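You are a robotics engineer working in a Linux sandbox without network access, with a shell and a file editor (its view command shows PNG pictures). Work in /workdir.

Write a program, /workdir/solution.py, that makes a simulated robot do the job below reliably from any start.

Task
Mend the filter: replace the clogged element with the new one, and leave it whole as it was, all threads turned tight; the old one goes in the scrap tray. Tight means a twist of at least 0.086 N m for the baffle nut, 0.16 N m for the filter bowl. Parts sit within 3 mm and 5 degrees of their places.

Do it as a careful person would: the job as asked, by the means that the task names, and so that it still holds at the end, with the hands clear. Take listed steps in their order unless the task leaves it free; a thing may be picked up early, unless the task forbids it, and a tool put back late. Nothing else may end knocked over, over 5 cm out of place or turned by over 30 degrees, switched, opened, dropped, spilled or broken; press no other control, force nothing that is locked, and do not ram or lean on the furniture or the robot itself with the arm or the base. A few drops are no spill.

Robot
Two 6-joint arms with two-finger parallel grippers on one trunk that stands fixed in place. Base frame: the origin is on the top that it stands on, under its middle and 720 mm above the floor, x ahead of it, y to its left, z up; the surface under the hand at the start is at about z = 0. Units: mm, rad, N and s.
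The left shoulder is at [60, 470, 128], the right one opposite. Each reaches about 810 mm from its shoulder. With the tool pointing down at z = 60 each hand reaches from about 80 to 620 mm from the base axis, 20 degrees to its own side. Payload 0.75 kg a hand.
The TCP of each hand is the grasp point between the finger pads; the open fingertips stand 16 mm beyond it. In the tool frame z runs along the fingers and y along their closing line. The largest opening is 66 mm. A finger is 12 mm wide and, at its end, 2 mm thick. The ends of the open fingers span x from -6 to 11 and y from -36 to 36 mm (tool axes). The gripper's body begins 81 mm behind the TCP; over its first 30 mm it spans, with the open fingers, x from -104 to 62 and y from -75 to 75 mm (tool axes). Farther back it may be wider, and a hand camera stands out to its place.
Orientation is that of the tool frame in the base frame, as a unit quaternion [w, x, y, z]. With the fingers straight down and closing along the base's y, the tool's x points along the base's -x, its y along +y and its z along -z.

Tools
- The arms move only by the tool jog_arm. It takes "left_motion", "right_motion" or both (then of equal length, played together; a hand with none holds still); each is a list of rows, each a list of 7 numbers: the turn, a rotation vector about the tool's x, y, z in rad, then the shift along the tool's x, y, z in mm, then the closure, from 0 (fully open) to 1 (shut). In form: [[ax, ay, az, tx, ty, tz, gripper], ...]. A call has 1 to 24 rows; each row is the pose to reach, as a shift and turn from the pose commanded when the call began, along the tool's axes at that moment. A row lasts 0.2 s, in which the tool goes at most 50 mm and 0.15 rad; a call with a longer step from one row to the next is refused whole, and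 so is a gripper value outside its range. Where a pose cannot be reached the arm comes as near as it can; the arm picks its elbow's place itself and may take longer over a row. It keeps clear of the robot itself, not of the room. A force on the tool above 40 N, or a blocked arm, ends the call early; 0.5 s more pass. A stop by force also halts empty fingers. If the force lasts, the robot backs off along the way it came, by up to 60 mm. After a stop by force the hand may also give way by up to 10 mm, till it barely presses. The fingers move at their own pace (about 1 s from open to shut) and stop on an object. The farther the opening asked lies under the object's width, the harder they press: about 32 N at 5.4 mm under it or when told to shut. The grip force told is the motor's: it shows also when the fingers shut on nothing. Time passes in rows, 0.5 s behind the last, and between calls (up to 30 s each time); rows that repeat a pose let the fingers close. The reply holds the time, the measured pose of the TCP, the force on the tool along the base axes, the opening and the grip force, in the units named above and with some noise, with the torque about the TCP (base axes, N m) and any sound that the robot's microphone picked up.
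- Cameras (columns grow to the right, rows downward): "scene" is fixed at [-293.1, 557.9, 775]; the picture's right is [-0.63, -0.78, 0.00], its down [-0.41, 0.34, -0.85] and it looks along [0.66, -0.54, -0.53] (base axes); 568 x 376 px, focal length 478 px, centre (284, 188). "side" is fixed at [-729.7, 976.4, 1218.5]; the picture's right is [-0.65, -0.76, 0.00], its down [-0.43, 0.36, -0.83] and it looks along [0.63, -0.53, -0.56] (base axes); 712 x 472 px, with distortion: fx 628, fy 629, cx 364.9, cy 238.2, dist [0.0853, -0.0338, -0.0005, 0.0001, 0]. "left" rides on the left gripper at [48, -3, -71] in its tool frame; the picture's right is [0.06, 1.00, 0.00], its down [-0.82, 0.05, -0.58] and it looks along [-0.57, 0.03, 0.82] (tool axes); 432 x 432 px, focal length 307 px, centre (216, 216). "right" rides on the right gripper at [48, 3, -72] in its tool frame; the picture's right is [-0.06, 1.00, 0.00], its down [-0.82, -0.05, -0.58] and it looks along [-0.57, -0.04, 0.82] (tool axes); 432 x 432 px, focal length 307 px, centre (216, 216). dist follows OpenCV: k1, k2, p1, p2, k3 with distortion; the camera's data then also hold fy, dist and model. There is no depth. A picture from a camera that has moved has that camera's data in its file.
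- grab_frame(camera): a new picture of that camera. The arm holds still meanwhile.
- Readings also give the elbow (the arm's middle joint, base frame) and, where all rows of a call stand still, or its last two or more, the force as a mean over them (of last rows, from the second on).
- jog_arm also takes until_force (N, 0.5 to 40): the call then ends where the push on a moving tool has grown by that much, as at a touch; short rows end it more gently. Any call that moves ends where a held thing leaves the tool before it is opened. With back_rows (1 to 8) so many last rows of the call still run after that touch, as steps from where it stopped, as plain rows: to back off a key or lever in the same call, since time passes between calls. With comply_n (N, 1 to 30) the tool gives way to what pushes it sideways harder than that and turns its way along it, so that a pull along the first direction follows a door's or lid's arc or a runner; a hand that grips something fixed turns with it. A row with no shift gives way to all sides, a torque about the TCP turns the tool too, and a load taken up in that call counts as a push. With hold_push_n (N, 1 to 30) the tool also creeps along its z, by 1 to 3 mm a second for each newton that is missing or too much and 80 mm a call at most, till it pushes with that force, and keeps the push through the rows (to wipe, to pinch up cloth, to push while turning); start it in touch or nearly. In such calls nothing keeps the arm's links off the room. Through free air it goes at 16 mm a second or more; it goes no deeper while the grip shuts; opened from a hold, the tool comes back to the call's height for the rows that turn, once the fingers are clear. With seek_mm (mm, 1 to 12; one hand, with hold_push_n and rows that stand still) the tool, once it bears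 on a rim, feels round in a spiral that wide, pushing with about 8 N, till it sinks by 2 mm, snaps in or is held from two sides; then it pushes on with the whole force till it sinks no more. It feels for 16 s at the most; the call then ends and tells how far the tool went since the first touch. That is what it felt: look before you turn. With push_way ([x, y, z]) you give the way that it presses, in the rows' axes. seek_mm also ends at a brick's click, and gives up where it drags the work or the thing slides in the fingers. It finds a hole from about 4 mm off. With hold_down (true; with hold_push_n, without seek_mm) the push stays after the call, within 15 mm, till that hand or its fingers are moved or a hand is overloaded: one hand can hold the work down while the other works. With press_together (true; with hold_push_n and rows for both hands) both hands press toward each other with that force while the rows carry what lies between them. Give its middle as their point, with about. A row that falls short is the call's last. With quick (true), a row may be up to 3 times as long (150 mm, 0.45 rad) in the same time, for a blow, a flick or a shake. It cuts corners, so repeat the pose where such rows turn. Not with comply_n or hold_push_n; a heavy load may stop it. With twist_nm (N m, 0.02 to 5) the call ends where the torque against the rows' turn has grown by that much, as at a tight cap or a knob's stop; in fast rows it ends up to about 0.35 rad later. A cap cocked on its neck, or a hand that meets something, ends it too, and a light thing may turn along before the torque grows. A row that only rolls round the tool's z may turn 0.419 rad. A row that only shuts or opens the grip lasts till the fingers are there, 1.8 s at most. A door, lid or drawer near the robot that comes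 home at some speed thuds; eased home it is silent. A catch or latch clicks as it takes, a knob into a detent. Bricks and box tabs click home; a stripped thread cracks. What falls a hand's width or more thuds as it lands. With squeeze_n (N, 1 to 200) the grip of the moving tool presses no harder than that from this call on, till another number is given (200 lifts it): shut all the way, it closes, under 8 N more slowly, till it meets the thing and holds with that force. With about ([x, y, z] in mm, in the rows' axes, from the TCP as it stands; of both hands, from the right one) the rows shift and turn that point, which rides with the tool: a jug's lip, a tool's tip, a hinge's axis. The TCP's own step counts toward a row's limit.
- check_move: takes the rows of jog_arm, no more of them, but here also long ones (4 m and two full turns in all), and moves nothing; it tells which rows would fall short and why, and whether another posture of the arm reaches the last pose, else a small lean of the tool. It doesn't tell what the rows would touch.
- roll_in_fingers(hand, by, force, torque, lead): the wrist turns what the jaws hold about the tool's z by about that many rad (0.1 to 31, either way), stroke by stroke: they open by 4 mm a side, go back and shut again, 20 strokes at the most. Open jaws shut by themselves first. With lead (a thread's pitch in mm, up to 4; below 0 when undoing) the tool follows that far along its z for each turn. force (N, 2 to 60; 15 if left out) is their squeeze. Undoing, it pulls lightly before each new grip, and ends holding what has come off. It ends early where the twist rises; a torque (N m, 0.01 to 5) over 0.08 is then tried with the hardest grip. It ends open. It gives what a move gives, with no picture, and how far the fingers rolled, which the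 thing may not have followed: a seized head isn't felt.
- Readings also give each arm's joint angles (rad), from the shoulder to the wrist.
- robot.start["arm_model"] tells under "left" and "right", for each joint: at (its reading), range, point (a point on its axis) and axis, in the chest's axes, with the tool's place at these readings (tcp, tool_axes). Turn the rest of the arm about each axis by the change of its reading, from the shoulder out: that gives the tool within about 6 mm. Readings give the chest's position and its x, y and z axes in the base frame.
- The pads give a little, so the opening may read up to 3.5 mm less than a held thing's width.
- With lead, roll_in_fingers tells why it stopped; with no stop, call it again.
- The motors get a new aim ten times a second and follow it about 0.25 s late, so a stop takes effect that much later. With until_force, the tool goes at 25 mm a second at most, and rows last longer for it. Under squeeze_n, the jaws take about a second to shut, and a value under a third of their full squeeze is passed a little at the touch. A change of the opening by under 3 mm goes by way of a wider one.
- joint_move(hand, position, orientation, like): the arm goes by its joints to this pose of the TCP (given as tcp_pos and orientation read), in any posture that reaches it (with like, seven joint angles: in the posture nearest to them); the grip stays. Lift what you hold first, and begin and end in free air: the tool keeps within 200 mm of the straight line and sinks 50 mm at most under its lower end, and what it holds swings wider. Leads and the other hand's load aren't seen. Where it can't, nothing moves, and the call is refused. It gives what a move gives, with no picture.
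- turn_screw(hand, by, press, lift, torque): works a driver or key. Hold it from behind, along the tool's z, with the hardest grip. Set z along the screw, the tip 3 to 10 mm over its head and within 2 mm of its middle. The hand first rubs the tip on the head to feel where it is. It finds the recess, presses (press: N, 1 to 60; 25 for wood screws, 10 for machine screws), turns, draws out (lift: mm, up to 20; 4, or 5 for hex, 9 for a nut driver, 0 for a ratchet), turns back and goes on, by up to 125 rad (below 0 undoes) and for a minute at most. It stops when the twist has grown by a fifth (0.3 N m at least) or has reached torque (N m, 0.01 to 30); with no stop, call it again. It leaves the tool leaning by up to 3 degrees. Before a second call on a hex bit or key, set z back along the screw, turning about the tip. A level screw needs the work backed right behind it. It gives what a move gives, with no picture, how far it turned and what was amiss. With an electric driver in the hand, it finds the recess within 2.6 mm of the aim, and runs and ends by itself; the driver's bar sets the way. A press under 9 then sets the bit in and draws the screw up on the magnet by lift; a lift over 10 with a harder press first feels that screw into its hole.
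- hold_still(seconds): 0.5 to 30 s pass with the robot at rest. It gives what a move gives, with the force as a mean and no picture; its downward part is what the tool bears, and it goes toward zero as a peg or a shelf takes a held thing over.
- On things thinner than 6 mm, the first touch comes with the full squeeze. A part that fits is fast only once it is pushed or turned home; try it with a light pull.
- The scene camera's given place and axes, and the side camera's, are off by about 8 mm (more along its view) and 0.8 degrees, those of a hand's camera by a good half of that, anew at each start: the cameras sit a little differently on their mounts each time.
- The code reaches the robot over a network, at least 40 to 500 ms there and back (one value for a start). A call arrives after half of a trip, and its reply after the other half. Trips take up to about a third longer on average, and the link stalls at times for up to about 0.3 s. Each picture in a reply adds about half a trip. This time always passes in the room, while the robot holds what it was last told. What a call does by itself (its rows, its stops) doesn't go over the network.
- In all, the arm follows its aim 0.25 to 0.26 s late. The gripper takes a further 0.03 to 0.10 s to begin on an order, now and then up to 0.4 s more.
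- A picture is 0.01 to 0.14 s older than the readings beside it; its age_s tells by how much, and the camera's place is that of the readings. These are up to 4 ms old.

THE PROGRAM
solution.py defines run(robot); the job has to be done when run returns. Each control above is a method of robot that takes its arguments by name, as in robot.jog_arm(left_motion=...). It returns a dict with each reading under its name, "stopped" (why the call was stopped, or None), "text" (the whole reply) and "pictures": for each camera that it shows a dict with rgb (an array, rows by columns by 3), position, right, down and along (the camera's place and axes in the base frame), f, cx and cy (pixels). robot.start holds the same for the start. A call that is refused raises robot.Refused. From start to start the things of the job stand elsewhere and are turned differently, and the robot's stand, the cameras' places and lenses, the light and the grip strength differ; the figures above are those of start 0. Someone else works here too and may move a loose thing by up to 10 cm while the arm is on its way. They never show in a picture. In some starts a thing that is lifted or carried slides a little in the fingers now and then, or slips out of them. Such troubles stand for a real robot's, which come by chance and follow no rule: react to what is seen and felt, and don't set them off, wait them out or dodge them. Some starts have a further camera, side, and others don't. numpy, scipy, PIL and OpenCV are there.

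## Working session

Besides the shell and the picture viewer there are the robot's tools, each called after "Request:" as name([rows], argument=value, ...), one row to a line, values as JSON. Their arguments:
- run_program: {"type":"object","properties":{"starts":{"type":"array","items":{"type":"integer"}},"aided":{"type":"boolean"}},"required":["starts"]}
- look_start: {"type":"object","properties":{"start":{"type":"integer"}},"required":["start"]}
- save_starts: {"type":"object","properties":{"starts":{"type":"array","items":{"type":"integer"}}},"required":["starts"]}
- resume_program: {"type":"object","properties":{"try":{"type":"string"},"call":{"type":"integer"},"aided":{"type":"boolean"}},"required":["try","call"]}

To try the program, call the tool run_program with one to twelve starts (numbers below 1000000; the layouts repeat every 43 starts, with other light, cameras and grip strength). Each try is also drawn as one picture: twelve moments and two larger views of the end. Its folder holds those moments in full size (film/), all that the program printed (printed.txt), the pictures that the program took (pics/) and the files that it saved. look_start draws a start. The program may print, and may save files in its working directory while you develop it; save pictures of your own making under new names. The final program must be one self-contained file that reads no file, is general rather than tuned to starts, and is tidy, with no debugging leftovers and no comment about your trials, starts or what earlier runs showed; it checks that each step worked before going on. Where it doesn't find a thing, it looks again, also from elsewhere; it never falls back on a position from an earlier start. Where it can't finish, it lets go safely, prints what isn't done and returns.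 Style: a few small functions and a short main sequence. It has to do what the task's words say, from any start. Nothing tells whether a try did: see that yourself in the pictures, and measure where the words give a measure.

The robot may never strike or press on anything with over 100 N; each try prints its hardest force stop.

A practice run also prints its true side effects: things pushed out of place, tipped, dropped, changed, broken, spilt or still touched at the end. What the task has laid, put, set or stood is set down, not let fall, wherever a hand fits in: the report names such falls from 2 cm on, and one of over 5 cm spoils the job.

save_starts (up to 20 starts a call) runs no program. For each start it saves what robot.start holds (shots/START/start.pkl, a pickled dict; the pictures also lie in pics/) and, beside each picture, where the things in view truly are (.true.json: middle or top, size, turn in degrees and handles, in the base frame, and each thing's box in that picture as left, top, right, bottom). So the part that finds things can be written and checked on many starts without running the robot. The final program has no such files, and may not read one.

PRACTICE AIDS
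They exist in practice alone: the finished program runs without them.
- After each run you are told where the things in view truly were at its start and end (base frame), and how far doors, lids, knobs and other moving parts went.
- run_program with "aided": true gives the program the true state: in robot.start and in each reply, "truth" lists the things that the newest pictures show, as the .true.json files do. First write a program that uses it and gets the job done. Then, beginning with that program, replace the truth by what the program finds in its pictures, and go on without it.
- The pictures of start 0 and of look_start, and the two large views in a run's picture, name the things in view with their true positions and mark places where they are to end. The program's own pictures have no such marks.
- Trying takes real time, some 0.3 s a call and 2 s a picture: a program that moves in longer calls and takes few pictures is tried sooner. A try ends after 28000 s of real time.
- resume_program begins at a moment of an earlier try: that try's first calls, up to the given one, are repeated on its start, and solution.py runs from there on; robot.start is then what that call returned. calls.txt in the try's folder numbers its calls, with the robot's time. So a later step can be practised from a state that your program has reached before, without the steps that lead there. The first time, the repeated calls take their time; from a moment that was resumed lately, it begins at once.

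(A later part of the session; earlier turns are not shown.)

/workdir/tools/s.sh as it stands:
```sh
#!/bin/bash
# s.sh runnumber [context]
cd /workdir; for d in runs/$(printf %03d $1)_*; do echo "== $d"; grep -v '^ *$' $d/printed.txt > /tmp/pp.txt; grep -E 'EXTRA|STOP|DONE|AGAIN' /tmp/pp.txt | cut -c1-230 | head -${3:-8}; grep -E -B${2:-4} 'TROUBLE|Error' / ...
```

Request:
run_program(starts=[5,23,2,3,7,10,12,40], aided=true)

```text
start 5: the program ran to its end; ended at 401 s after 261 calls; force stops 1, the hardest at 44 N; side effects: af bowl is still touched; picture: runs/017_start5/film.png
truly, at the start (base frame, mm): element middle [320.0, -147.0, 20.0], turned -79.0 degrees; baffle nut middle [233.0, -20.0, 102.0], turned -90.0 degrees; filter bowl middle [233.0, -20.0, 89.0], turned -90.0 degrees; clogged element middle [233.0, -20.0, 74.0], turned -90.0 degrees; scrap tray top [158.0, -169.0, 4.0], turned -169.0 degrees; finished rotor middle [268.0, 540.0, 95.0], turned -90.0 degrees; aluminium sleeve middle [233.0, 370.0, 21.0], turned -90.0 degrees; moulded carrier middle [378.0, 370.0, 24.0], turned -90.0 degrees; steel hub middle [408.0, 621.0, 28.0], turned -90.0 degrees; leaflet middle [582.0, 580.0, 133.0], turned -90.0 degrees; yellow tray middle [258.0, 730.0, 10.0], turned -90.0 degrees
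truly, at the end (base frame, mm): element middle [269.0, -222.0, 20.0], turned -79.0 degrees; baffle nut middle [356.0, -43.0, 8.0], turned -146.0 degrees; filter bowl middle [293.0, -269.0, 49.0], turned -25.0 degrees; clogged element middle [163.0, -167.0, 24.0], turned -88.0 degrees; scrap tray top [158.0, -169.0, 4.0], turned -169.0 degrees; scrap tray middle [158.0, -169.0, 10.0], turned -169.0 degrees; finished rotor middle [268.0, 540.0, 95.0], turned -90.0 degrees; leaflet middle [526.0, -142.0, 133.0], turned -93.0 degrees; aluminium sleeve middle [233.0, 370.0, 21.0], turned -90.0 degrees; moulded carrier middle [378.0, 370.0, 24.0], turned -90.0 degrees; steel hub middle [408.0, 621.0, 28.0], turned -90.0 degrees; leaflet middle [582.0, 580.0, 133.0], turned -90.0 degrees; yellow tray middle [258.0, 730.0, 10.0], turned -90.0 degrees

start 23: the program ran to its end; ended at 777 s after 450 calls; force stops 0; side effects: none; picture: runs/017_start23/film.png
truly, at the start (base frame, mm): element middle [101.0, -17.0, 20.0], turned -130.0 degrees; baffle nut middle [233.0, -20.0, 102.0], turned -90.0 degrees; filter bowl middle [233.0, -20.0, 89.0], turned -90.0 degrees; clogged element middle [233.0, -20.0, 74.0], turned -90.0 degrees; scrap tray top [278.0, -290.0, 4.0], turned -90.0 degrees; finished rotor middle [268.0, 540.0, 95.0], turned -90.0 degrees; aluminium sleeve middle [233.0, 370.0, 21.0], turned -90.0 degrees; moulded carrier middle [378.0, 370.0, 24.0], turned -90.0 degrees; steel hub middle [408.0, 621.0, 28.0], turned -90.0 degrees; scrap tray middle [278.0, -290.0, 10.0], turned -90.0 degrees; leaflet middle [582.0, 580.0, 133.0], turned -90.0 degrees; yellow tray middle [258.0, 730.0, 10.0], turned -90.0 degrees
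truly, at the end (base frame, mm): element middle [233.0, -19.0, 74.0], turned 175.0 degrees; baffle nut middle [233.0, -20.0, 102.0], turned 23.0 degrees; filter bowl middle [233.0, -20.0, 89.0], turned 177.0 degrees; clogged element middle [284.0, -286.0, 24.0], turned -121.0 degrees; scrap tray top [278.0, -290.0, 4.0], turned -90.0 degrees; finished rotor middle [268.0, 540.0, 95.0], turned -90.0 degrees; leaflet middle [478.0, 29.0, 133.0], turned -86.0 degrees; aluminium sleeve middle [233.0, 370.0, 21.0], turned -90.0 degrees; moulded carrier middle [378.0, 370.0, 24.0], turned -90.0 degrees; scrap tray middle [278.0, -290.0, 10.0], turned -90.0 degrees; steel hub middle [408.0, 621.0, 28.0], turned -90.0 degrees; leaflet middle [582.0, 580.0, 133.0], turned -90.0 degrees; yellow tray middle [258.0, 730.0, 10.0], turned -90.0 degrees

start 2: the program ran to its end; ended at 431 s after 251 calls; force stops 0; side effects: none; picture: runs/017_start2/film.png
truly, at the start (base frame, mm): element middle [297.0, 61.0, 20.0], turned -74.0 degrees; baffle nut middle [283.0, -70.0, 102.0], turned -90.0 degrees; filter bowl middle [283.0, -70.0, 89.0], turned -90.0 degrees; clogged element middle [283.0, -70.0, 74.0], turned -90.0 degrees; scrap tray top [274.0, -204.0, 4.0], turned -2.0 degrees; finished rotor middle [318.0, 490.0, 95.0], turned -90.0 degrees; steel hub middle [458.0, 571.0, 28.0], turned -90.0 degrees; moulded carrier middle [428.0, 320.0, 24.0], turned -90.0 degrees; leaflet middle [631.0, 530.0, 133.0], turned -90.0 degrees; scrap tray middle [274.0, -204.0, 10.0], turned -2.0 degrees; aluminium sleeve middle [283.0, 320.0, 21.0], turned -90.0 degrees; yellow tray middle [308.0, 680.0, 10.0], turned -90.0 degrees; leaflet middle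 [532.0, 14.0, 133.0], turned -78.0 degrees
truly, at the end (base frame, mm): element middle [297.0, 61.0, 20.0], turned -74.0 degrees; baffle nut middle [418.0, -217.0, 8.0], turned -159.0 degrees; filter bowl middle [161.0, -3.0, 47.0], turned 21.0 degrees; clogged element middle [280.0, -197.0, 24.0], turned -99.0 degrees; scrap tray top [274.0, -204.0, 4.0], turned -2.0 degrees; finished rotor middle [318.0, 490.0, 95.0], turned -90.0 degrees; leaflet middle [532.0, 14.0, 133.0], turned -78.0 degrees; scrap tray middle [274.0, -204.0, 10.0], turned -2.0 degrees; steel hub middle [458.0, 571.0, 28.0], turned -90.0 degrees; aluminium sleeve middle [283.0, 320.0, 21.0], turned -90.0 degrees; moulded carrier middle [428.0, 320.0, 24.0], turned -90.0 degrees; leaflet middle [631.0, 530.0, 133.0], turned -90.0 degrees; yellow tray middle [308.0, 680.0, 10.0], turned -90.0 degrees

start 3: the program ran to its end; ended at 445 s after 258 calls; force stops 0; side effects: none; picture: runs/017_start3/film.png
truly, at the start (base frame, mm): element middle [198.0, 29.0, 20.0], turned -146.0 degrees; baffle nut middle [283.0, -70.0, 102.0], turned -90.0 degrees; filter bowl middle [283.0, -70.0, 89.0], turned -90.0 degrees; clogged element middle [283.0, -70.0, 74.0], turned -90.0 degrees; scrap tray top [280.0, -283.0, 4.0], turned -160.0 degrees; finished rotor middle [318.0, 490.0, 95.0], turned -90.0 degrees; scrap tray middle [280.0, -283.0, 10.0], turned -160.0 degrees; aluminium sleeve middle [283.0, 320.0, 21.0], turned -90.0 degrees; steel hub middle [458.0, 571.0, 28.0], turned -90.0 degrees; moulded carrier middle [428.0, 320.0, 24.0], turned -90.0 degrees; yellow tray middle [308.0, 680.0, 10.0], turned -90.0 degrees; leaflet middle [536.0, -24.0,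 133.0], turned -101.0 degrees; leaflet middle [631.0, 530.0, 133.0], turned -90.0 degrees
truly, at the end (base frame, mm): element middle [198.0, 29.0, 20.0], turned -146.0 degrees; baffle nut middle [440.0, -298.0, 8.0], turned -166.0 degrees; filter bowl middle [186.0, -176.0, 47.0], turned 11.0 degrees; clogged element middle [284.0, -279.0, 24.0], turned -110.0 degrees; scrap tray top [280.0, -283.0, 4.0], turned -160.0 degrees; finished rotor middle [318.0, 490.0, 95.0], turned -90.0 degrees; aluminium sleeve middle [283.0, 320.0, 21.0], turned -90.0 degrees; scrap tray middle [280.0, -283.0, 10.0], turned -160.0 degrees; leaflet middle [538.0, -16.0, 133.0], turned -101.0 degrees; steel hub middle [458.0, 571.0, 28.0], turned -90.0 degrees; moulded carrier middle [428.0, 320.0, 24.0], turned -90.0 degrees; yellow tray middle [308.0, 680.0, 10.0], turned -90.0 degrees; leaflet middle [631.0, 530.0, 133.0], turned -90.0 degrees

start 7: the program ran to its end; ended at 872 s after 462 calls; force stops 0; side effects: none; picture: runs/017_start7/film.png
truly, at the start (base frame, mm): element middle [131.0, -90.0, 20.0], turned -60.0 degrees; baffle nut middle [233.0, -70.0, 102.0], turned -90.0 degrees; filter bowl middle [233.0, -70.0, 89.0], turned -90.0 degrees; clogged element middle [233.0, -70.0, 74.0], turned -90.0 degrees; scrap tray top [274.0, -218.0, 4.0], turned 179.0 degrees; finished rotor middle [268.0, 490.0, 95.0], turned -90.0 degrees; steel hub middle [408.0, 571.0, 28.0], turned -90.0 degrees; aluminium sleeve middle [233.0, 320.0, 21.0], turned -90.0 degrees; moulded carrier middle [378.0, 320.0, 24.0], turned -90.0 degrees; leaflet middle [582.0, 530.0, 133.0], turned -90.0 degrees; yellow tray middle [258.0, 680.0, 10.0],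 turned -90.0 degrees; scrap tray middle [274.0, -218.0, 10.0], turned 179.0 degrees; leaflet middle [504.0, -194.0, 133.0], turned -99.0 degrees
truly, at the end (base frame, mm): element middle [233.0, -70.0, 74.0], turned -72.0 degrees; baffle nut middle [233.0, -70.0, 102.0], turned 22.0 degrees; filter bowl middle [233.0, -70.0, 89.0], turned 146.0 degrees; clogged element middle [278.0, -214.0, 24.0], turned -107.0 degrees; scrap tray top [274.0, -218.0, 4.0], turned 179.0 degrees; finished rotor middle [268.0, 490.0, 95.0], turned -90.0 degrees; scrap tray middle [274.0, -218.0, 10.0], turned 179.0 degrees; leaflet middle [504.0, -194.0, 133.0], turned -99.0 degrees; steel hub middle [408.0, 571.0, 28.0], turned -90.0 degrees; aluminium sleeve middle [233.0, 320.0, 21.0], turned -90.0 degrees; moulded carrier middle [378.0, 320.0, 24.0], turned -90.0 degrees; leaflet middle [582.0, 530.0, 133.0], turned -90.0 degrees; yellow tray middle [258.0, 680.0, 10.0], turned -90.0 degrees

start 10: the program ran to its end; ended at 827 s after 470 calls; force stops 0; side effects: none; picture: runs/017_start10/film.png
truly, at the start (base frame, mm): element middle [123.0, -147.0, 20.0], turned -176.0 degrees; baffle nut middle [233.0, -70.0, 102.0], turned -90.0 degrees; filter bowl middle [233.0, -70.0, 89.0], turned -90.0 degrees; clogged element middle [233.0, -70.0, 74.0], turned -90.0 degrees; scrap tray top [296.0, -238.0, 4.0], turned 76.0 degrees; finished rotor middle [268.0, 490.0, 95.0], turned -90.0 degrees; steel hub middle [408.0, 571.0, 28.0], turned -90.0 degrees; aluminium sleeve middle [233.0, 320.0, 21.0], turned -90.0 degrees; moulded carrier middle [378.0, 320.0, 24.0], turned -90.0 degrees; leaflet middle [582.0, 530.0, 133.0], turned -90.0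 degrees; yellow tray middle [258.0, 680.0, 10.0], turned -90.0 degrees; scrap tray middle [296.0, -238.0, 10.0], turned 76.0 degrees
truly, at the end (base frame, mm): element middle [233.0, -69.0, 74.0], turned 173.0 degrees; baffle nut middle [233.0, -70.0, 102.0], turned 19.0 degrees; filter bowl middle [233.0, -70.0, 89.0], turned 169.0 degrees; clogged element middle [301.0, -235.0, 24.0], turned -118.0 degrees; scrap tray top [296.0, -238.0, 4.0], turned 76.0 degrees; finished rotor middle [268.0, 490.0, 95.0], turned -90.0 degrees; scrap tray middle [296.0, -238.0, 10.0], turned 76.0 degrees; steel hub middle [408.0, 571.0, 28.0], turned -90.0 degrees; aluminium sleeve middle [233.0, 320.0, 21.0], turned -90.0 degrees; moulded carrier middle [378.0, 320.0, 24.0], turned -90.0 degrees; leaflet middle [582.0, 530.0, 133.0], turned -90.0 degrees; leaflet middle [589.0, 11.0, 133.0], turned -91.0 degrees; yellow tray middle [258.0, 680.0, 10.0], turned -90.0 degrees

start 12: the program ran to its end; ended at 975 s after 491 calls; force stops 0; side effects: none; picture: runs/017_start12/film.png
truly, at the start (base frame, mm): element middle [384.0, -60.0, 20.0], turned 23.0 degrees; baffle nut middle [283.0, -70.0, 102.0], turned -90.0 degrees; filter bowl middle [283.0, -70.0, 89.0], turned -90.0 degrees; clogged element middle [283.0, -70.0, 74.0], turned -90.0 degrees; scrap tray top [330.0, -219.0, 4.0], turned 89.0 degrees; finished rotor middle [318.0, 490.0, 95.0], turned -90.0 degrees; steel hub middle [458.0, 571.0, 28.0], turned -90.0 degrees; scrap tray middle [330.0, -219.0, 10.0], turned 89.0 degrees; moulded carrier middle [428.0, 320.0, 24.0], turned -90.0 degrees; leaflet middle [631.0, 530.0, 133.0], turned -90.0 degrees; aluminium sleeve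 middle [283.0, 320.0, 21.0], turned -90.0 degrees; yellow tray middle [308.0, 680.0, 10.0], turned -90.0 degrees; leaflet middle [562.0, -39.0, 133.0], turned -82.0 degrees
truly, at the end (base frame, mm): element middle [283.0, -69.0, 74.0], turned 32.0 degrees; baffle nut middle [283.0, -70.0, 102.0], turned -7.0 degrees; filter bowl middle [283.0, -70.0, 89.0], turned 168.0 degrees; clogged element middle [333.0, -216.0, 24.0], turned -109.0 degrees; scrap tray top [330.0, -219.0, 4.0], turned 89.0 degrees; finished rotor middle [318.0, 490.0, 95.0], turned -90.0 degrees; scrap tray middle [330.0, -219.0, 10.0], turned 89.0 degrees; steel hub middle [458.0, 571.0, 28.0], turned -90.0 degrees; leaflet middle [562.0, -39.0, 133.0], turned -82.0 degrees; moulded carrier middle [428.0, 320.0, 24.0], turned -90.0 degrees; leaflet middle [631.0, 530.0, 133.0], turned -90.0 degrees; aluminium sleeve middle [283.0, 320.0, 21.0], turned -90.0 degrees; yellow tray middle [308.0, 680.0, 10.0], turned -90.0 degrees

start 40: the program ran to its end; ended at 927 s after 450 calls; force stops 0; side effects: none; picture: runs/017_start40/film.png
truly, at the start (base frame, mm): element middle [446.0, -100.0, 20.0], turned 116.0 degrees; baffle nut middle [283.0, -70.0, 102.0], turned -90.0 degrees; filter bowl middle [283.0, -70.0, 89.0], turned -90.0 degrees; clogged element middle [283.0, -70.0, 74.0], turned -90.0 degrees; scrap tray top [190.0, -239.0, 4.0], turned 66.0 degrees; finished rotor middle [318.0, 490.0, 95.0], turned -90.0 degrees; aluminium sleeve middle [283.0, 320.0, 21.0], turned -90.0 degrees; steel hub middle [458.0, 571.0, 28.0], turned -90.0 degrees; scrap tray middle [190.0, -239.0, 10.0], turned 66.0 degrees; moulded carrier middle [428.0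, 320.0, 24.0], turned -90.0 degrees; yellow tray middle [308.0, 680.0, 10.0], turned -90.0 degrees; leaflet middle [632.0, 530.0, 133.0], turned -90.0 degrees
truly, at the end (base frame, mm): element middle [283.0, -69.0, 74.0], turned 133.0 degrees; baffle nut middle [283.0, -70.0, 102.0], turned 26.0 degrees; filter bowl middle [283.0, -70.0, 89.0], turned 166.0 degrees; clogged element middle [194.0, -238.0, 24.0], turned -90.0 degrees; scrap tray top [190.0, -239.0, 4.0], turned 66.0 degrees; finished rotor middle [318.0, 490.0, 95.0], turned -90.0 degrees; scrap tray middle [190.0, -239.0, 10.0], turned 66.0 degrees; aluminium sleeve middle [283.0, 320.0, 21.0], turned -90.0 degrees; leaflet middle [600.0, 7.0, 133.0], turned -86.0 degrees; steel hub middle [458.0, 571.0, 28.0], turned -90.0 degrees; moulded carrier middle [428.0, 320.0, 24.0], turned -90.0 degrees; yellow tray middle [308.0, 680.0, 10.0], turned -90.0 degrees; leaflet middle [632.0, 530.0, 133.0], turned -90.0 degrees
```

```bash
cd /workdir; tools/s.sh 17
```

```text
== runs/017_start10
DONE
== runs/017_start12
DONE
== runs/017_start2
      fit 234 new element 0.93 [302.23  59.54   2.56] [-0.16 -0.35]
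found new element [302.23  59.54   2.56]
      fit 244 new element 0.95 [302.43  59.43   2.57] [-0.21 -0.33]
found new element [302.43  59.43   2.57]
TROUBLE the new element could not be picked up
== runs/017_start23
DONE
== runs/017_start3
      fit 243 new element 0.98 [200.25  30.13   1.55] [ 0.03 -0.03]
found new element [200.25  30.13   1.55]
      fit 252 new element 0.95 [200.18  29.87   1.63] [ 0.02 -0.02]
found new element [200.18  29.87   1.63]
TROUBLE the new element could not be picked up
== runs/017_start40
DONE
== runs/017_start5
[259] STOP [ 277.8 -231.3   97.3] tilt [2.  2.4] roll -0.007 gap 65.8 F [-0.7  1.2  6.1] T [-0.15 -0.37  0.01] lead [0. 0. 0. 0. 0. 3.] stopped in row 5 (right hand): the force on the tool passed its limit at 44 N (the readings ar
      EXTRA 399.4 ['stops so far: 1, the hardest at 44 N', 'stopped in row 5 (right hand): the force on the tool passed its limit at 44 N (the readings are from after the stop); the commanded pose is now the measured one']
      EXTRA 400.4 ['stops so far: 1, the hardest at 44 N']
      fit 257 new element 0.98 [ 271.69 -238.24    0.42] [-0.08 -0.12]
found new element [ 271.69 -238.24    0.42]
[259] STOP [ 277.8 -231.3   97.3] tilt [2.  2.4] roll -0.007 gap 65.8 F [-0.7  1.2  6.1] T [-0.15 -0.37  0.01] lead [0. 0. 0. 0. 0. 3.] stopped in row 5 (right hand): the force on the tool passed its 
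      EXTRA 399.4 ['stops so far: 1, the hardest at 44 N', 'stopped in row 5 (right hand): the force on the tool passed its limit at 44 N (the readings are from after the stop); the commanded pose is 
TROUBLE stopped in row 5 (right hand): the force on the tool passed its limit at 44 N (the readings are from after the stop); the commanded pose is now the measured one
== runs/017_start7
DONE
```

```bash
cd /workdir && ls && wc -l src/*.py tools/* && cat tools/mk.sh tools/full.py tools/s.sh && cat src/a_geom.py src/b_view.py
```

```text
pics
runs
shots
solution.py
src
start0
tools
v
   87 src/a_geom.py
  214 src/b_view.py
  191 src/c_hand.py
  138 src/d_parts.py
   37 src/dev.py
  327 src/e_skills.py
   13 tools/an1.py
   77 tools/ba.py
   14 tools/cam.py
   20 tools/full.py
   26 tools/kin.py
   26 tools/lg.py
    5 tools/mk.sh
   12 tools/mont.py
    2 tools/p.sh
    3 tools/s.sh
   14 tools/truth.py
 1206 total
#!/bin/bash
# mk.sh experiment.py [state.pkl]
cd /workdir; cat src/[a-z]_*.py src/dev.py $1 > solution.py
[ -n "$2" ] && echo "STATE='$(base64 -w0 $2)'" >> solution.py
python3 -c "import solution"
def main(robot):
    hand = robot.hand = Hand(robot)
    try:
        bench = set_up(hand); stand = bench.stand; robot.tell('filter bowl')
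        find(bench, "scrap tray", spot_tray); robot.tell('scrap tray')
        find(bench, NEW.name, partial(spot_part, NEW)); robot.tell('element')
        print((hand.slack*1000).round())
        for part in (BOWL, NUT):
            set_down(bench, part, unscrew(bench, part), free_spot(bench))
        tray = find(bench, "scrap tray", spot_tray)
        set_down(bench, OLD, draw_off(bench, OLD), tray + 4 * UP)
        slide_on(bench, NEW, pick(bench, NEW))
        for part in (NUT, BOWL):
            dump(hand, stand=stand, places=bench.places)
            screw_on(bench, part, pick(bench, part))
        lift(hand, 40)
        print('DONE')
    except Trouble as t:
        print('TROUBLE', t); hand.look(); robot.tell('element','filter bowl','baffle nut','clogged element')
    print((hand.slack*1000).round()); print(robot.settles)
#!/bin/bash
# s.sh runnumber [context]
cd /workdir; for d in runs/$(printf %03d $1)_*; do echo "== $d"; grep -v '^ *$' $d/printed.txt > /tmp/pp.txt; grep -E 'EXTRA|STOP|DONE|AGAIN' /tmp/pp.txt | cut -c1-230 | head -${3:-8}; grep -E -B${2:-4} 'TROUBLE|Error' /tmp/pp.txt | cut -c1-200; done
from copy import copy
from dataclasses import dataclass, replace
from functools import partial
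from itertools import chain, permutations

import cv2
import numpy as np
from scipy import ndimage
from scipy.optimize import least_squares
from scipy.spatial.transform import Rotation

norm = np.linalg.norm
UP = np.array([0.0, 0.0, 1.0])
LEVEL = 1 - UP


class Trouble(Exception):
    """A step could not be done."""


# ---------------------------------------------------------------- geometry

def frame(place=(0, 0, 0), turn=(0, 0, 0)):
    """A 4 x 4 pose from a place and a rotation vector or matrix."""
    pose = np.eye(4)
    pose[:3, :3] = turn if np.ndim(turn) == 2 else cv2.Rodrigues(np.array(turn, float))[0]
    pose[:3, 3] = place
    return pose


def rotvec(pose):
    return Rotation.from_matrix(pose[:3, :3]).as_rotvec()


def carry(pose, points):
    return np.asarray(points, float) @ pose[:3, :3].T + pose[:3, 3]


inverse = np.linalg.inv


def downward(place, yaw):
    """The tool pointing down, its camera looking out along the heading yaw."""
    return frame(place, (0, 0, yaw)) @ np.diag([-1.0, 1, -1, 1])


def heading(angle):
    return np.stack([np.cos(angle), np.sin(angle), np.zeros_like(angle)], -1)


def yaw_of(tool):
    return np.arctan2(-tool[1, 0], -tool[0, 0])


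class Chain:
    """The arm's kinematics, from the model that the robot gives."""
    JOINTS = [0, 1, 3, 4, 5, 6]

    def __init__(self, model, chest):
        self.rest = np.array(model["at"])[self.JOINTS]
        self.points = np.array(model["point"])[self.JOINTS] + chest
        self.axes = np.array(model["axis"])[self.JOINTS]
        self.axes /= norm(self.axes, axis=1, keepdims=True)
        self.tool = frame(np.add(model["tcp"], chest), rotvec(np.transpose(model["tool_axes"])))

    def forward(self, angles):
        """The tool's pose and the Jacobian."""
        moved, axes, points = np.eye(4), [], []
        for axis, point, angle in zip(self.axes, self.points, angles - self.rest):
            axes.append(moved[:3, :3] @ axis)
            points.append(carry(moved, point))
            moved = moved @ frame(point, axis * angle) @ frame(-point)
        tool = moved @ self.tool
        return tool, np.hstack([np.cross(axes, tool[:3, 3] - points), axes]).T

    def pose(self, angles):
        return self.forward(angles)[0]

    def solve(self, goal, angles):
        for _ in range(40):
            tool, jacobian = self.forward(angles)
            step = np.linalg.solve(jacobian, np.r_[goal[:3, 3] - tool[:3, 3], rotvec(goal @ inverse(tool))])
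            if abs(step).max() < 1e-6:
                break
            angles = angles + step * min(1, 0.3 / abs(step).max())
        return angles


# ---------------------------------------------------------------- pictures

class View:
    """A picture and the pose of the camera that took it."""

    def __init__(self, picture):
        axes = np.column_stack([picture["right"], picture["down"], picture["along"]])
        self.pose = frame(picture["position"], rotvec(axes))
        self.focal = np.array([picture["f"], picture.get("fy", picture["f"])])
        self.centre = np.array([picture["cx"], picture["cy"]]) - 0.5
        rgb = np.ascontiguousarray(picture["rgb"])
        if "dist" in picture:
            lens = np.vstack([np.c_[np.diag(self.focal), self.centre], UP])
            rgb = cv2.undistort(rgb, lens, np.array(picture["dist"], float))
        self.rgb = cv2.GaussianBlur(rgb.astype(np.float32), (0, 0), 0.6)
        self.grey = self.rgb.mean(2)
        self.hidden = np.zeros(self.grey.shape, np.uint8)

    def shows(self, points):
        return sample(self.hidden, self.pixels(points), 1) < 0.5

    def pixels(self, points, camera=None):
        local = carry(inverse(self.pose if camera is None else camera), points)
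        return self.centre + self.focal * local[..., :2] / np.maximum(local[..., 2:], 1)

    def point(self, pixels, height):
        """Where the rays through these pixels meet a level plane."""
        flat = (np.asarray(pixels) - self.centre) / self.focal
        rays = np.concatenate([flat, np.ones_like(flat[..., :1])], -1) @ self.pose[:3, :3].T
        return self.pose[:3, 3] + rays * (height - self.pose[2, 3]) / rays[..., 2:]


def sample(image, pixels, outside=np.nan):
    return ndimage.map_coordinates(image, [pixels[..., 1], pixels[..., 0]], float, order=1, cval=outside)


def line(start, end, count, bright):
    """Edge points of a model, as rows of place, tangent and the direction to the brighter side."""
    along = np.subtract(end, start)
    places = start + along * (np.arange(count)[:, None] + 0.5) / count
    return np.hstack([places, np.tile(np.r_[along / norm(along), bright], (count, 1))])


def arc(centre, radius, count, bright, middle=0.0, span=2 * np.pi):
    """Edge points on a level circle; bright is 1 where it is brighter outside, -1 inside, 0 for either."""
    angles = middle + span * ((np.arange(count) + 0.5) / count - 0.5)
    return np.hstack([centre + radius * heading(angles), heading(angles + np.pi / 2), bright * heading(angles)])


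def project(view, edges, camera):
    """The edges' pixels, their normals (to the brighter side) and which of them may be brighter on either side."""
    at = view.pixels(edges[:, :3], camera)
    along, bright = (view.pixels(edges[:, :3] + 0.1 * edges[:, i:i + 3], camera) - at for i in (3, 6))
    normals = along[:, ::-1] * [1, -1] / (norm(along, axis=1, keepdims=True) + 1e-9)
    return at, np.where((normals * bright).sum(1, keepdims=True) < 0, -normals, normals), ~edges[:, 6:].any(1)


def match_edges(view, edges, camera, reach, image):
    """For each model edge, the strongest step in the image within reach pixels: points, pixels, normals."""
    at, normals, either = project(view, edges, camera)
    shifts = np.arange(-reach - 1, reach + 1.01, 0.2)
    profiles = sample(image, at[:, None] + shifts[:, None] * normals[:, None])
    slopes = np.nan_to_num(5 * ndimage.gaussian_filter1d(profiles, 2.5, order=1, mode="nearest"))
    slopes[either] = abs(slopes[either])
    peaks = (slopes[:, 1:-1] >= slopes[:, 2:]) & (slopes[:, 1:-1] > slopes[:, :-2]) & (slopes[:, 2:] * slopes[:, :-2] > 0)
    strength = slopes[:, 1:-1] * peaks * (abs(shifts[1:-1]) <= reach)
    good = strength.max(1) > 2
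    found = at + normals * shifts[1:-1][strength.argmax(1), None]
    return edges[good, :3], found[good], normals[good]


def misfit(view, matches, camera):
    points, found, normals = matches
    return ((view.pixels(points, camera) - found) * normals).sum(1)


def robust(residuals, scale):
    return np.sign(residuals) * np.sqrt(np.log1p((residuals / scale) ** 2))


def rough_change(view, edges, pose, spread, image):
    """The change of pose, in units of spread, that a narrowing random search finds to put the edges on the image's."""
    camera, random = inverse(pose) @ view.pose, np.random.default_rng(0)
    _, normals, either = project(view, edges, camera)
    changes = np.zeros((20, 6))
    for blur, scale in ((4, 1), (3, 0.35), (2, 0.15), (1.5, 0.06)):
        changes = np.repeat(changes, 60, 0) + scale * random.normal(size=(1200, 6))
        turns = Rotation.from_rotvec(changes[:, 3:] * spread[3:]).as_matrix()
        at = view.pixels(edges[:, :3] @ turns.transpose(0, 2, 1) + (changes * spread)[:, None, :3], camera)
        slopes = np.stack([sample(ndimage.gaussian_filter(image, blur, order), at, 0) for order in ((0, 1), (1, 0))], -1)
        agree = (slopes * normals).sum(2) / (norm(slopes, axis=2) + 1.5 / blur)
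        score = (np.where(either, abs(agree), np.maximum(agree, 0)) ** 4).sum(1) - 0.003 * len(edges) * (changes ** 2).sum(1)
        changes = changes[np.argsort(-score)[:20]]
    return changes[0]


def fit_pose(view, model, pose, spread, image, reaches=(5, 3, 2), search=False):
    """Moves a model, by about spread (mm, rad) at most, till its edges lie on the image's.

    Gives the pose, the edges that agree with it and their share of those in view.
    """
    def posed(change):
        return pose @ frame(*(change * spread).reshape(2, 3))

    def camera(change):
        return inverse(posed(change)) @ view.pose

    def shown(change):
        edges = model(camera(change)[:3, 3])
        return edges[view.shows(carry(posed(change), edges[:, :3]))]

    change = np.zeros(6)
    if search:
        change = rough_change(view, shown(change), pose, spread, image)
    for reach in reaches:
        edges = shown(change)
        matches = match_edges(view, edges, camera(change), reach, image)
        change = least_squares(lambda x: np.r_[robust(misfit(view, matches, camera(x)), reach / 4), x], change, max_nfev=15).x
    close = abs(misfit(view, matches, camera(change))) < 1.2
    return posed(change), [part[close] for part in matches], close.sum() / max(len(edges), 40)


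# ---------------------------------------------------------------- shapes

SCREWS = np.array([(x, y, 8.3) for x in (-41.2, 41.2) for y in (-51.2, 51.2)])


def stand_edges(eye, whole=True):
    """The service stand's plate, screws and label as seen from eye; if whole, with the bowl on the filter."""
    edges = [line((-46.8, -27, 7.2), (-46.8, 27, 7.2), 16, (1, 0, 0)),
             line((-37.4, -27, 7.2), (-37.4, 27, 7.2), 16, (-1, 0, 0))]
    for screw in SCREWS:
        edges += [arc(screw, 4.6, 12, -1), arc(screw, 2.2, 6, 1)]
    for s in (-1, 1):
        z_x, z_y = 7.2 * (s * eye[:2] < (50, 60))
        edges += [line((50 * s, -55, z_x), (50 * s, 55, z_x), 24, (s, 0, 0)),
                  line((-45, 60 * s, z_y), (45, 60 * s, z_y), 24, (0, s, 0)),
                  line((-46, 30.3 * s, 7.2), (-38, 30.3 * s, 7.2), 4, (0, -s, 0))]
    if whole:
        facing = np.arctan2(eye[1], eye[0])
        edges += [arc(41.7 * UP, 28.75, 24, 1, facing, 1.6), arc(135 * UP, 3.65, 16, -1, facing + np.pi, 2.4)]
    edges = np.vstack(edges)
    for height in range(10, 124, 3):
        at = edges[:, :3] + (eye - edges[:, :3]) * (height - edges[:, 2:3]) / (eye[2] - edges[:, 2:3])
        in_head = (abs(at[:, :2]) < 33).all(1) | (abs(at[:, :2]) < (12, 42)).all(1)
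        hidden = in_head if height < 42 else norm(at[:, :2], axis=1) < 28.5
        edges = edges[~hidden | (edges[:, 2] > height - 3)]
    return edges


def finger_edges(_eye):
    """The outline of the open fingers' ends, in the tool frame."""
    return np.vstack([edge for s in (-1, 1) for edge in (
        line((8, 32.9 * s, 16), (0, 32.9 * s, 16), 10, (0, -s, 0)),
        line((-1.35, 32.9 * s, 14), (-5.08, 32.9 * s, -14), 12, (0, -s, 0)),
        line((9.4, 35.2 * s, 14), (13.3, 42.3 * s, -4), 12, (1, 0, 0)))])


def finger_corners(gap, side):
    return np.array([(x, side * (gap / 2 + y), z) for x, y, z in (
        (9, 0, 16), (-1, 0, 16), (9, 1.5, 16), (-9, 0, -45), (22, 0, -45), (22, 26, -45), (-9, 26, -45))])


class HandView(View):
    """A picture from the hand's camera, which knows what the fingers hide."""

    def __init__(self, picture, hand):
        super().__init__(picture)
        self.angles = hand.angles
        self.follow(hand)
        self.call = getattr(hand.robot, 'n', 0) #D
        fingers = np.zeros(self.grey.shape, np.uint8)
        for side in (-1, 1):
            corners = self.pixels(finger_corners(hand.gap, side), hand.mount)
            cv2.fillConvexPoly(fingers, cv2.convexHull(corners.round().astype(np.int32)), 1)
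        self.hidden = cv2.dilate(fingers, np.ones((9, 9), np.uint8))

    def follow(self, hand):
        """Takes the camera's pose from the hand's present calibration."""
        self.tool = hand.chain.pose(self.angles + hand.offsets)
        self.pose = self.tool @ hand.mount
        return self


def spot_stand(view, near):
    """The stand's rough pose, from its screw heads and its label, or None."""
    steps = np.arange(-160, 160, 0.5)
    plane = np.dstack(np.meshgrid(near[0] + steps, near[1] + steps, [8.0], indexing="ij"))
    plan = sample(view.grey, view.pixels(plane), np.median(view.grey)).astype(np.float32)
    ring = (abs(np.hypot(*np.mgrid[-15:16, -15:16]) - 6.8) < 2.3).astype(np.float32)
    likeness = np.pad(cv2.matchTemplate(plan, ring, cv2.TM_CCOEFF_NORMED), 15)
    peaks = (likeness == ndimage.maximum_filter(likeness, 21)) & (likeness > 0.5)
    rings = plane[peaks][np.argsort(-likeness[peaks])[:8]] @ [1, 1j, 0]
    screws, row = SCREWS @ [1, 1j, 0], np.linspace(-1, 1, 12)
    light = np.r_[(screws[:, None] + 3.4 * 1j ** np.arange(4)).ravel(), -42 + 28j * row]
    dark = np.r_[30 * row - 53j, 30 * row + 53j, -42 + 38j, -42 - 38j]
    best = (0.45, None)
    for first, second in permutations(rings, 2):
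        for one, other in permutations(screws, 2):
            turn = (second - first) / (other - one)
            middle = first - turn * one
            if abs(abs(turn) - 1) > 0.18 or abs(middle - complex(*near[:2])) > 100:
                continue
            spots = middle + turn * np.r_[light, dark]
            spots = np.c_[spots.real, spots.imag, np.full(len(spots), 8)]
            shades = sample(view.grey, view.pixels(spots), np.median(view.grey))
            score = np.corrcoef(shades, np.arange(len(spots)) < len(light))[0, 1]
            if score > best[0]:
                eye = view.pose[:3, 3]
                place = eye + ((middle.real, middle.imag, 8) - eye) / abs(turn) - 8 * UP
                best = (score, frame(place, np.angle(turn) * UP))
    return best[1]
```

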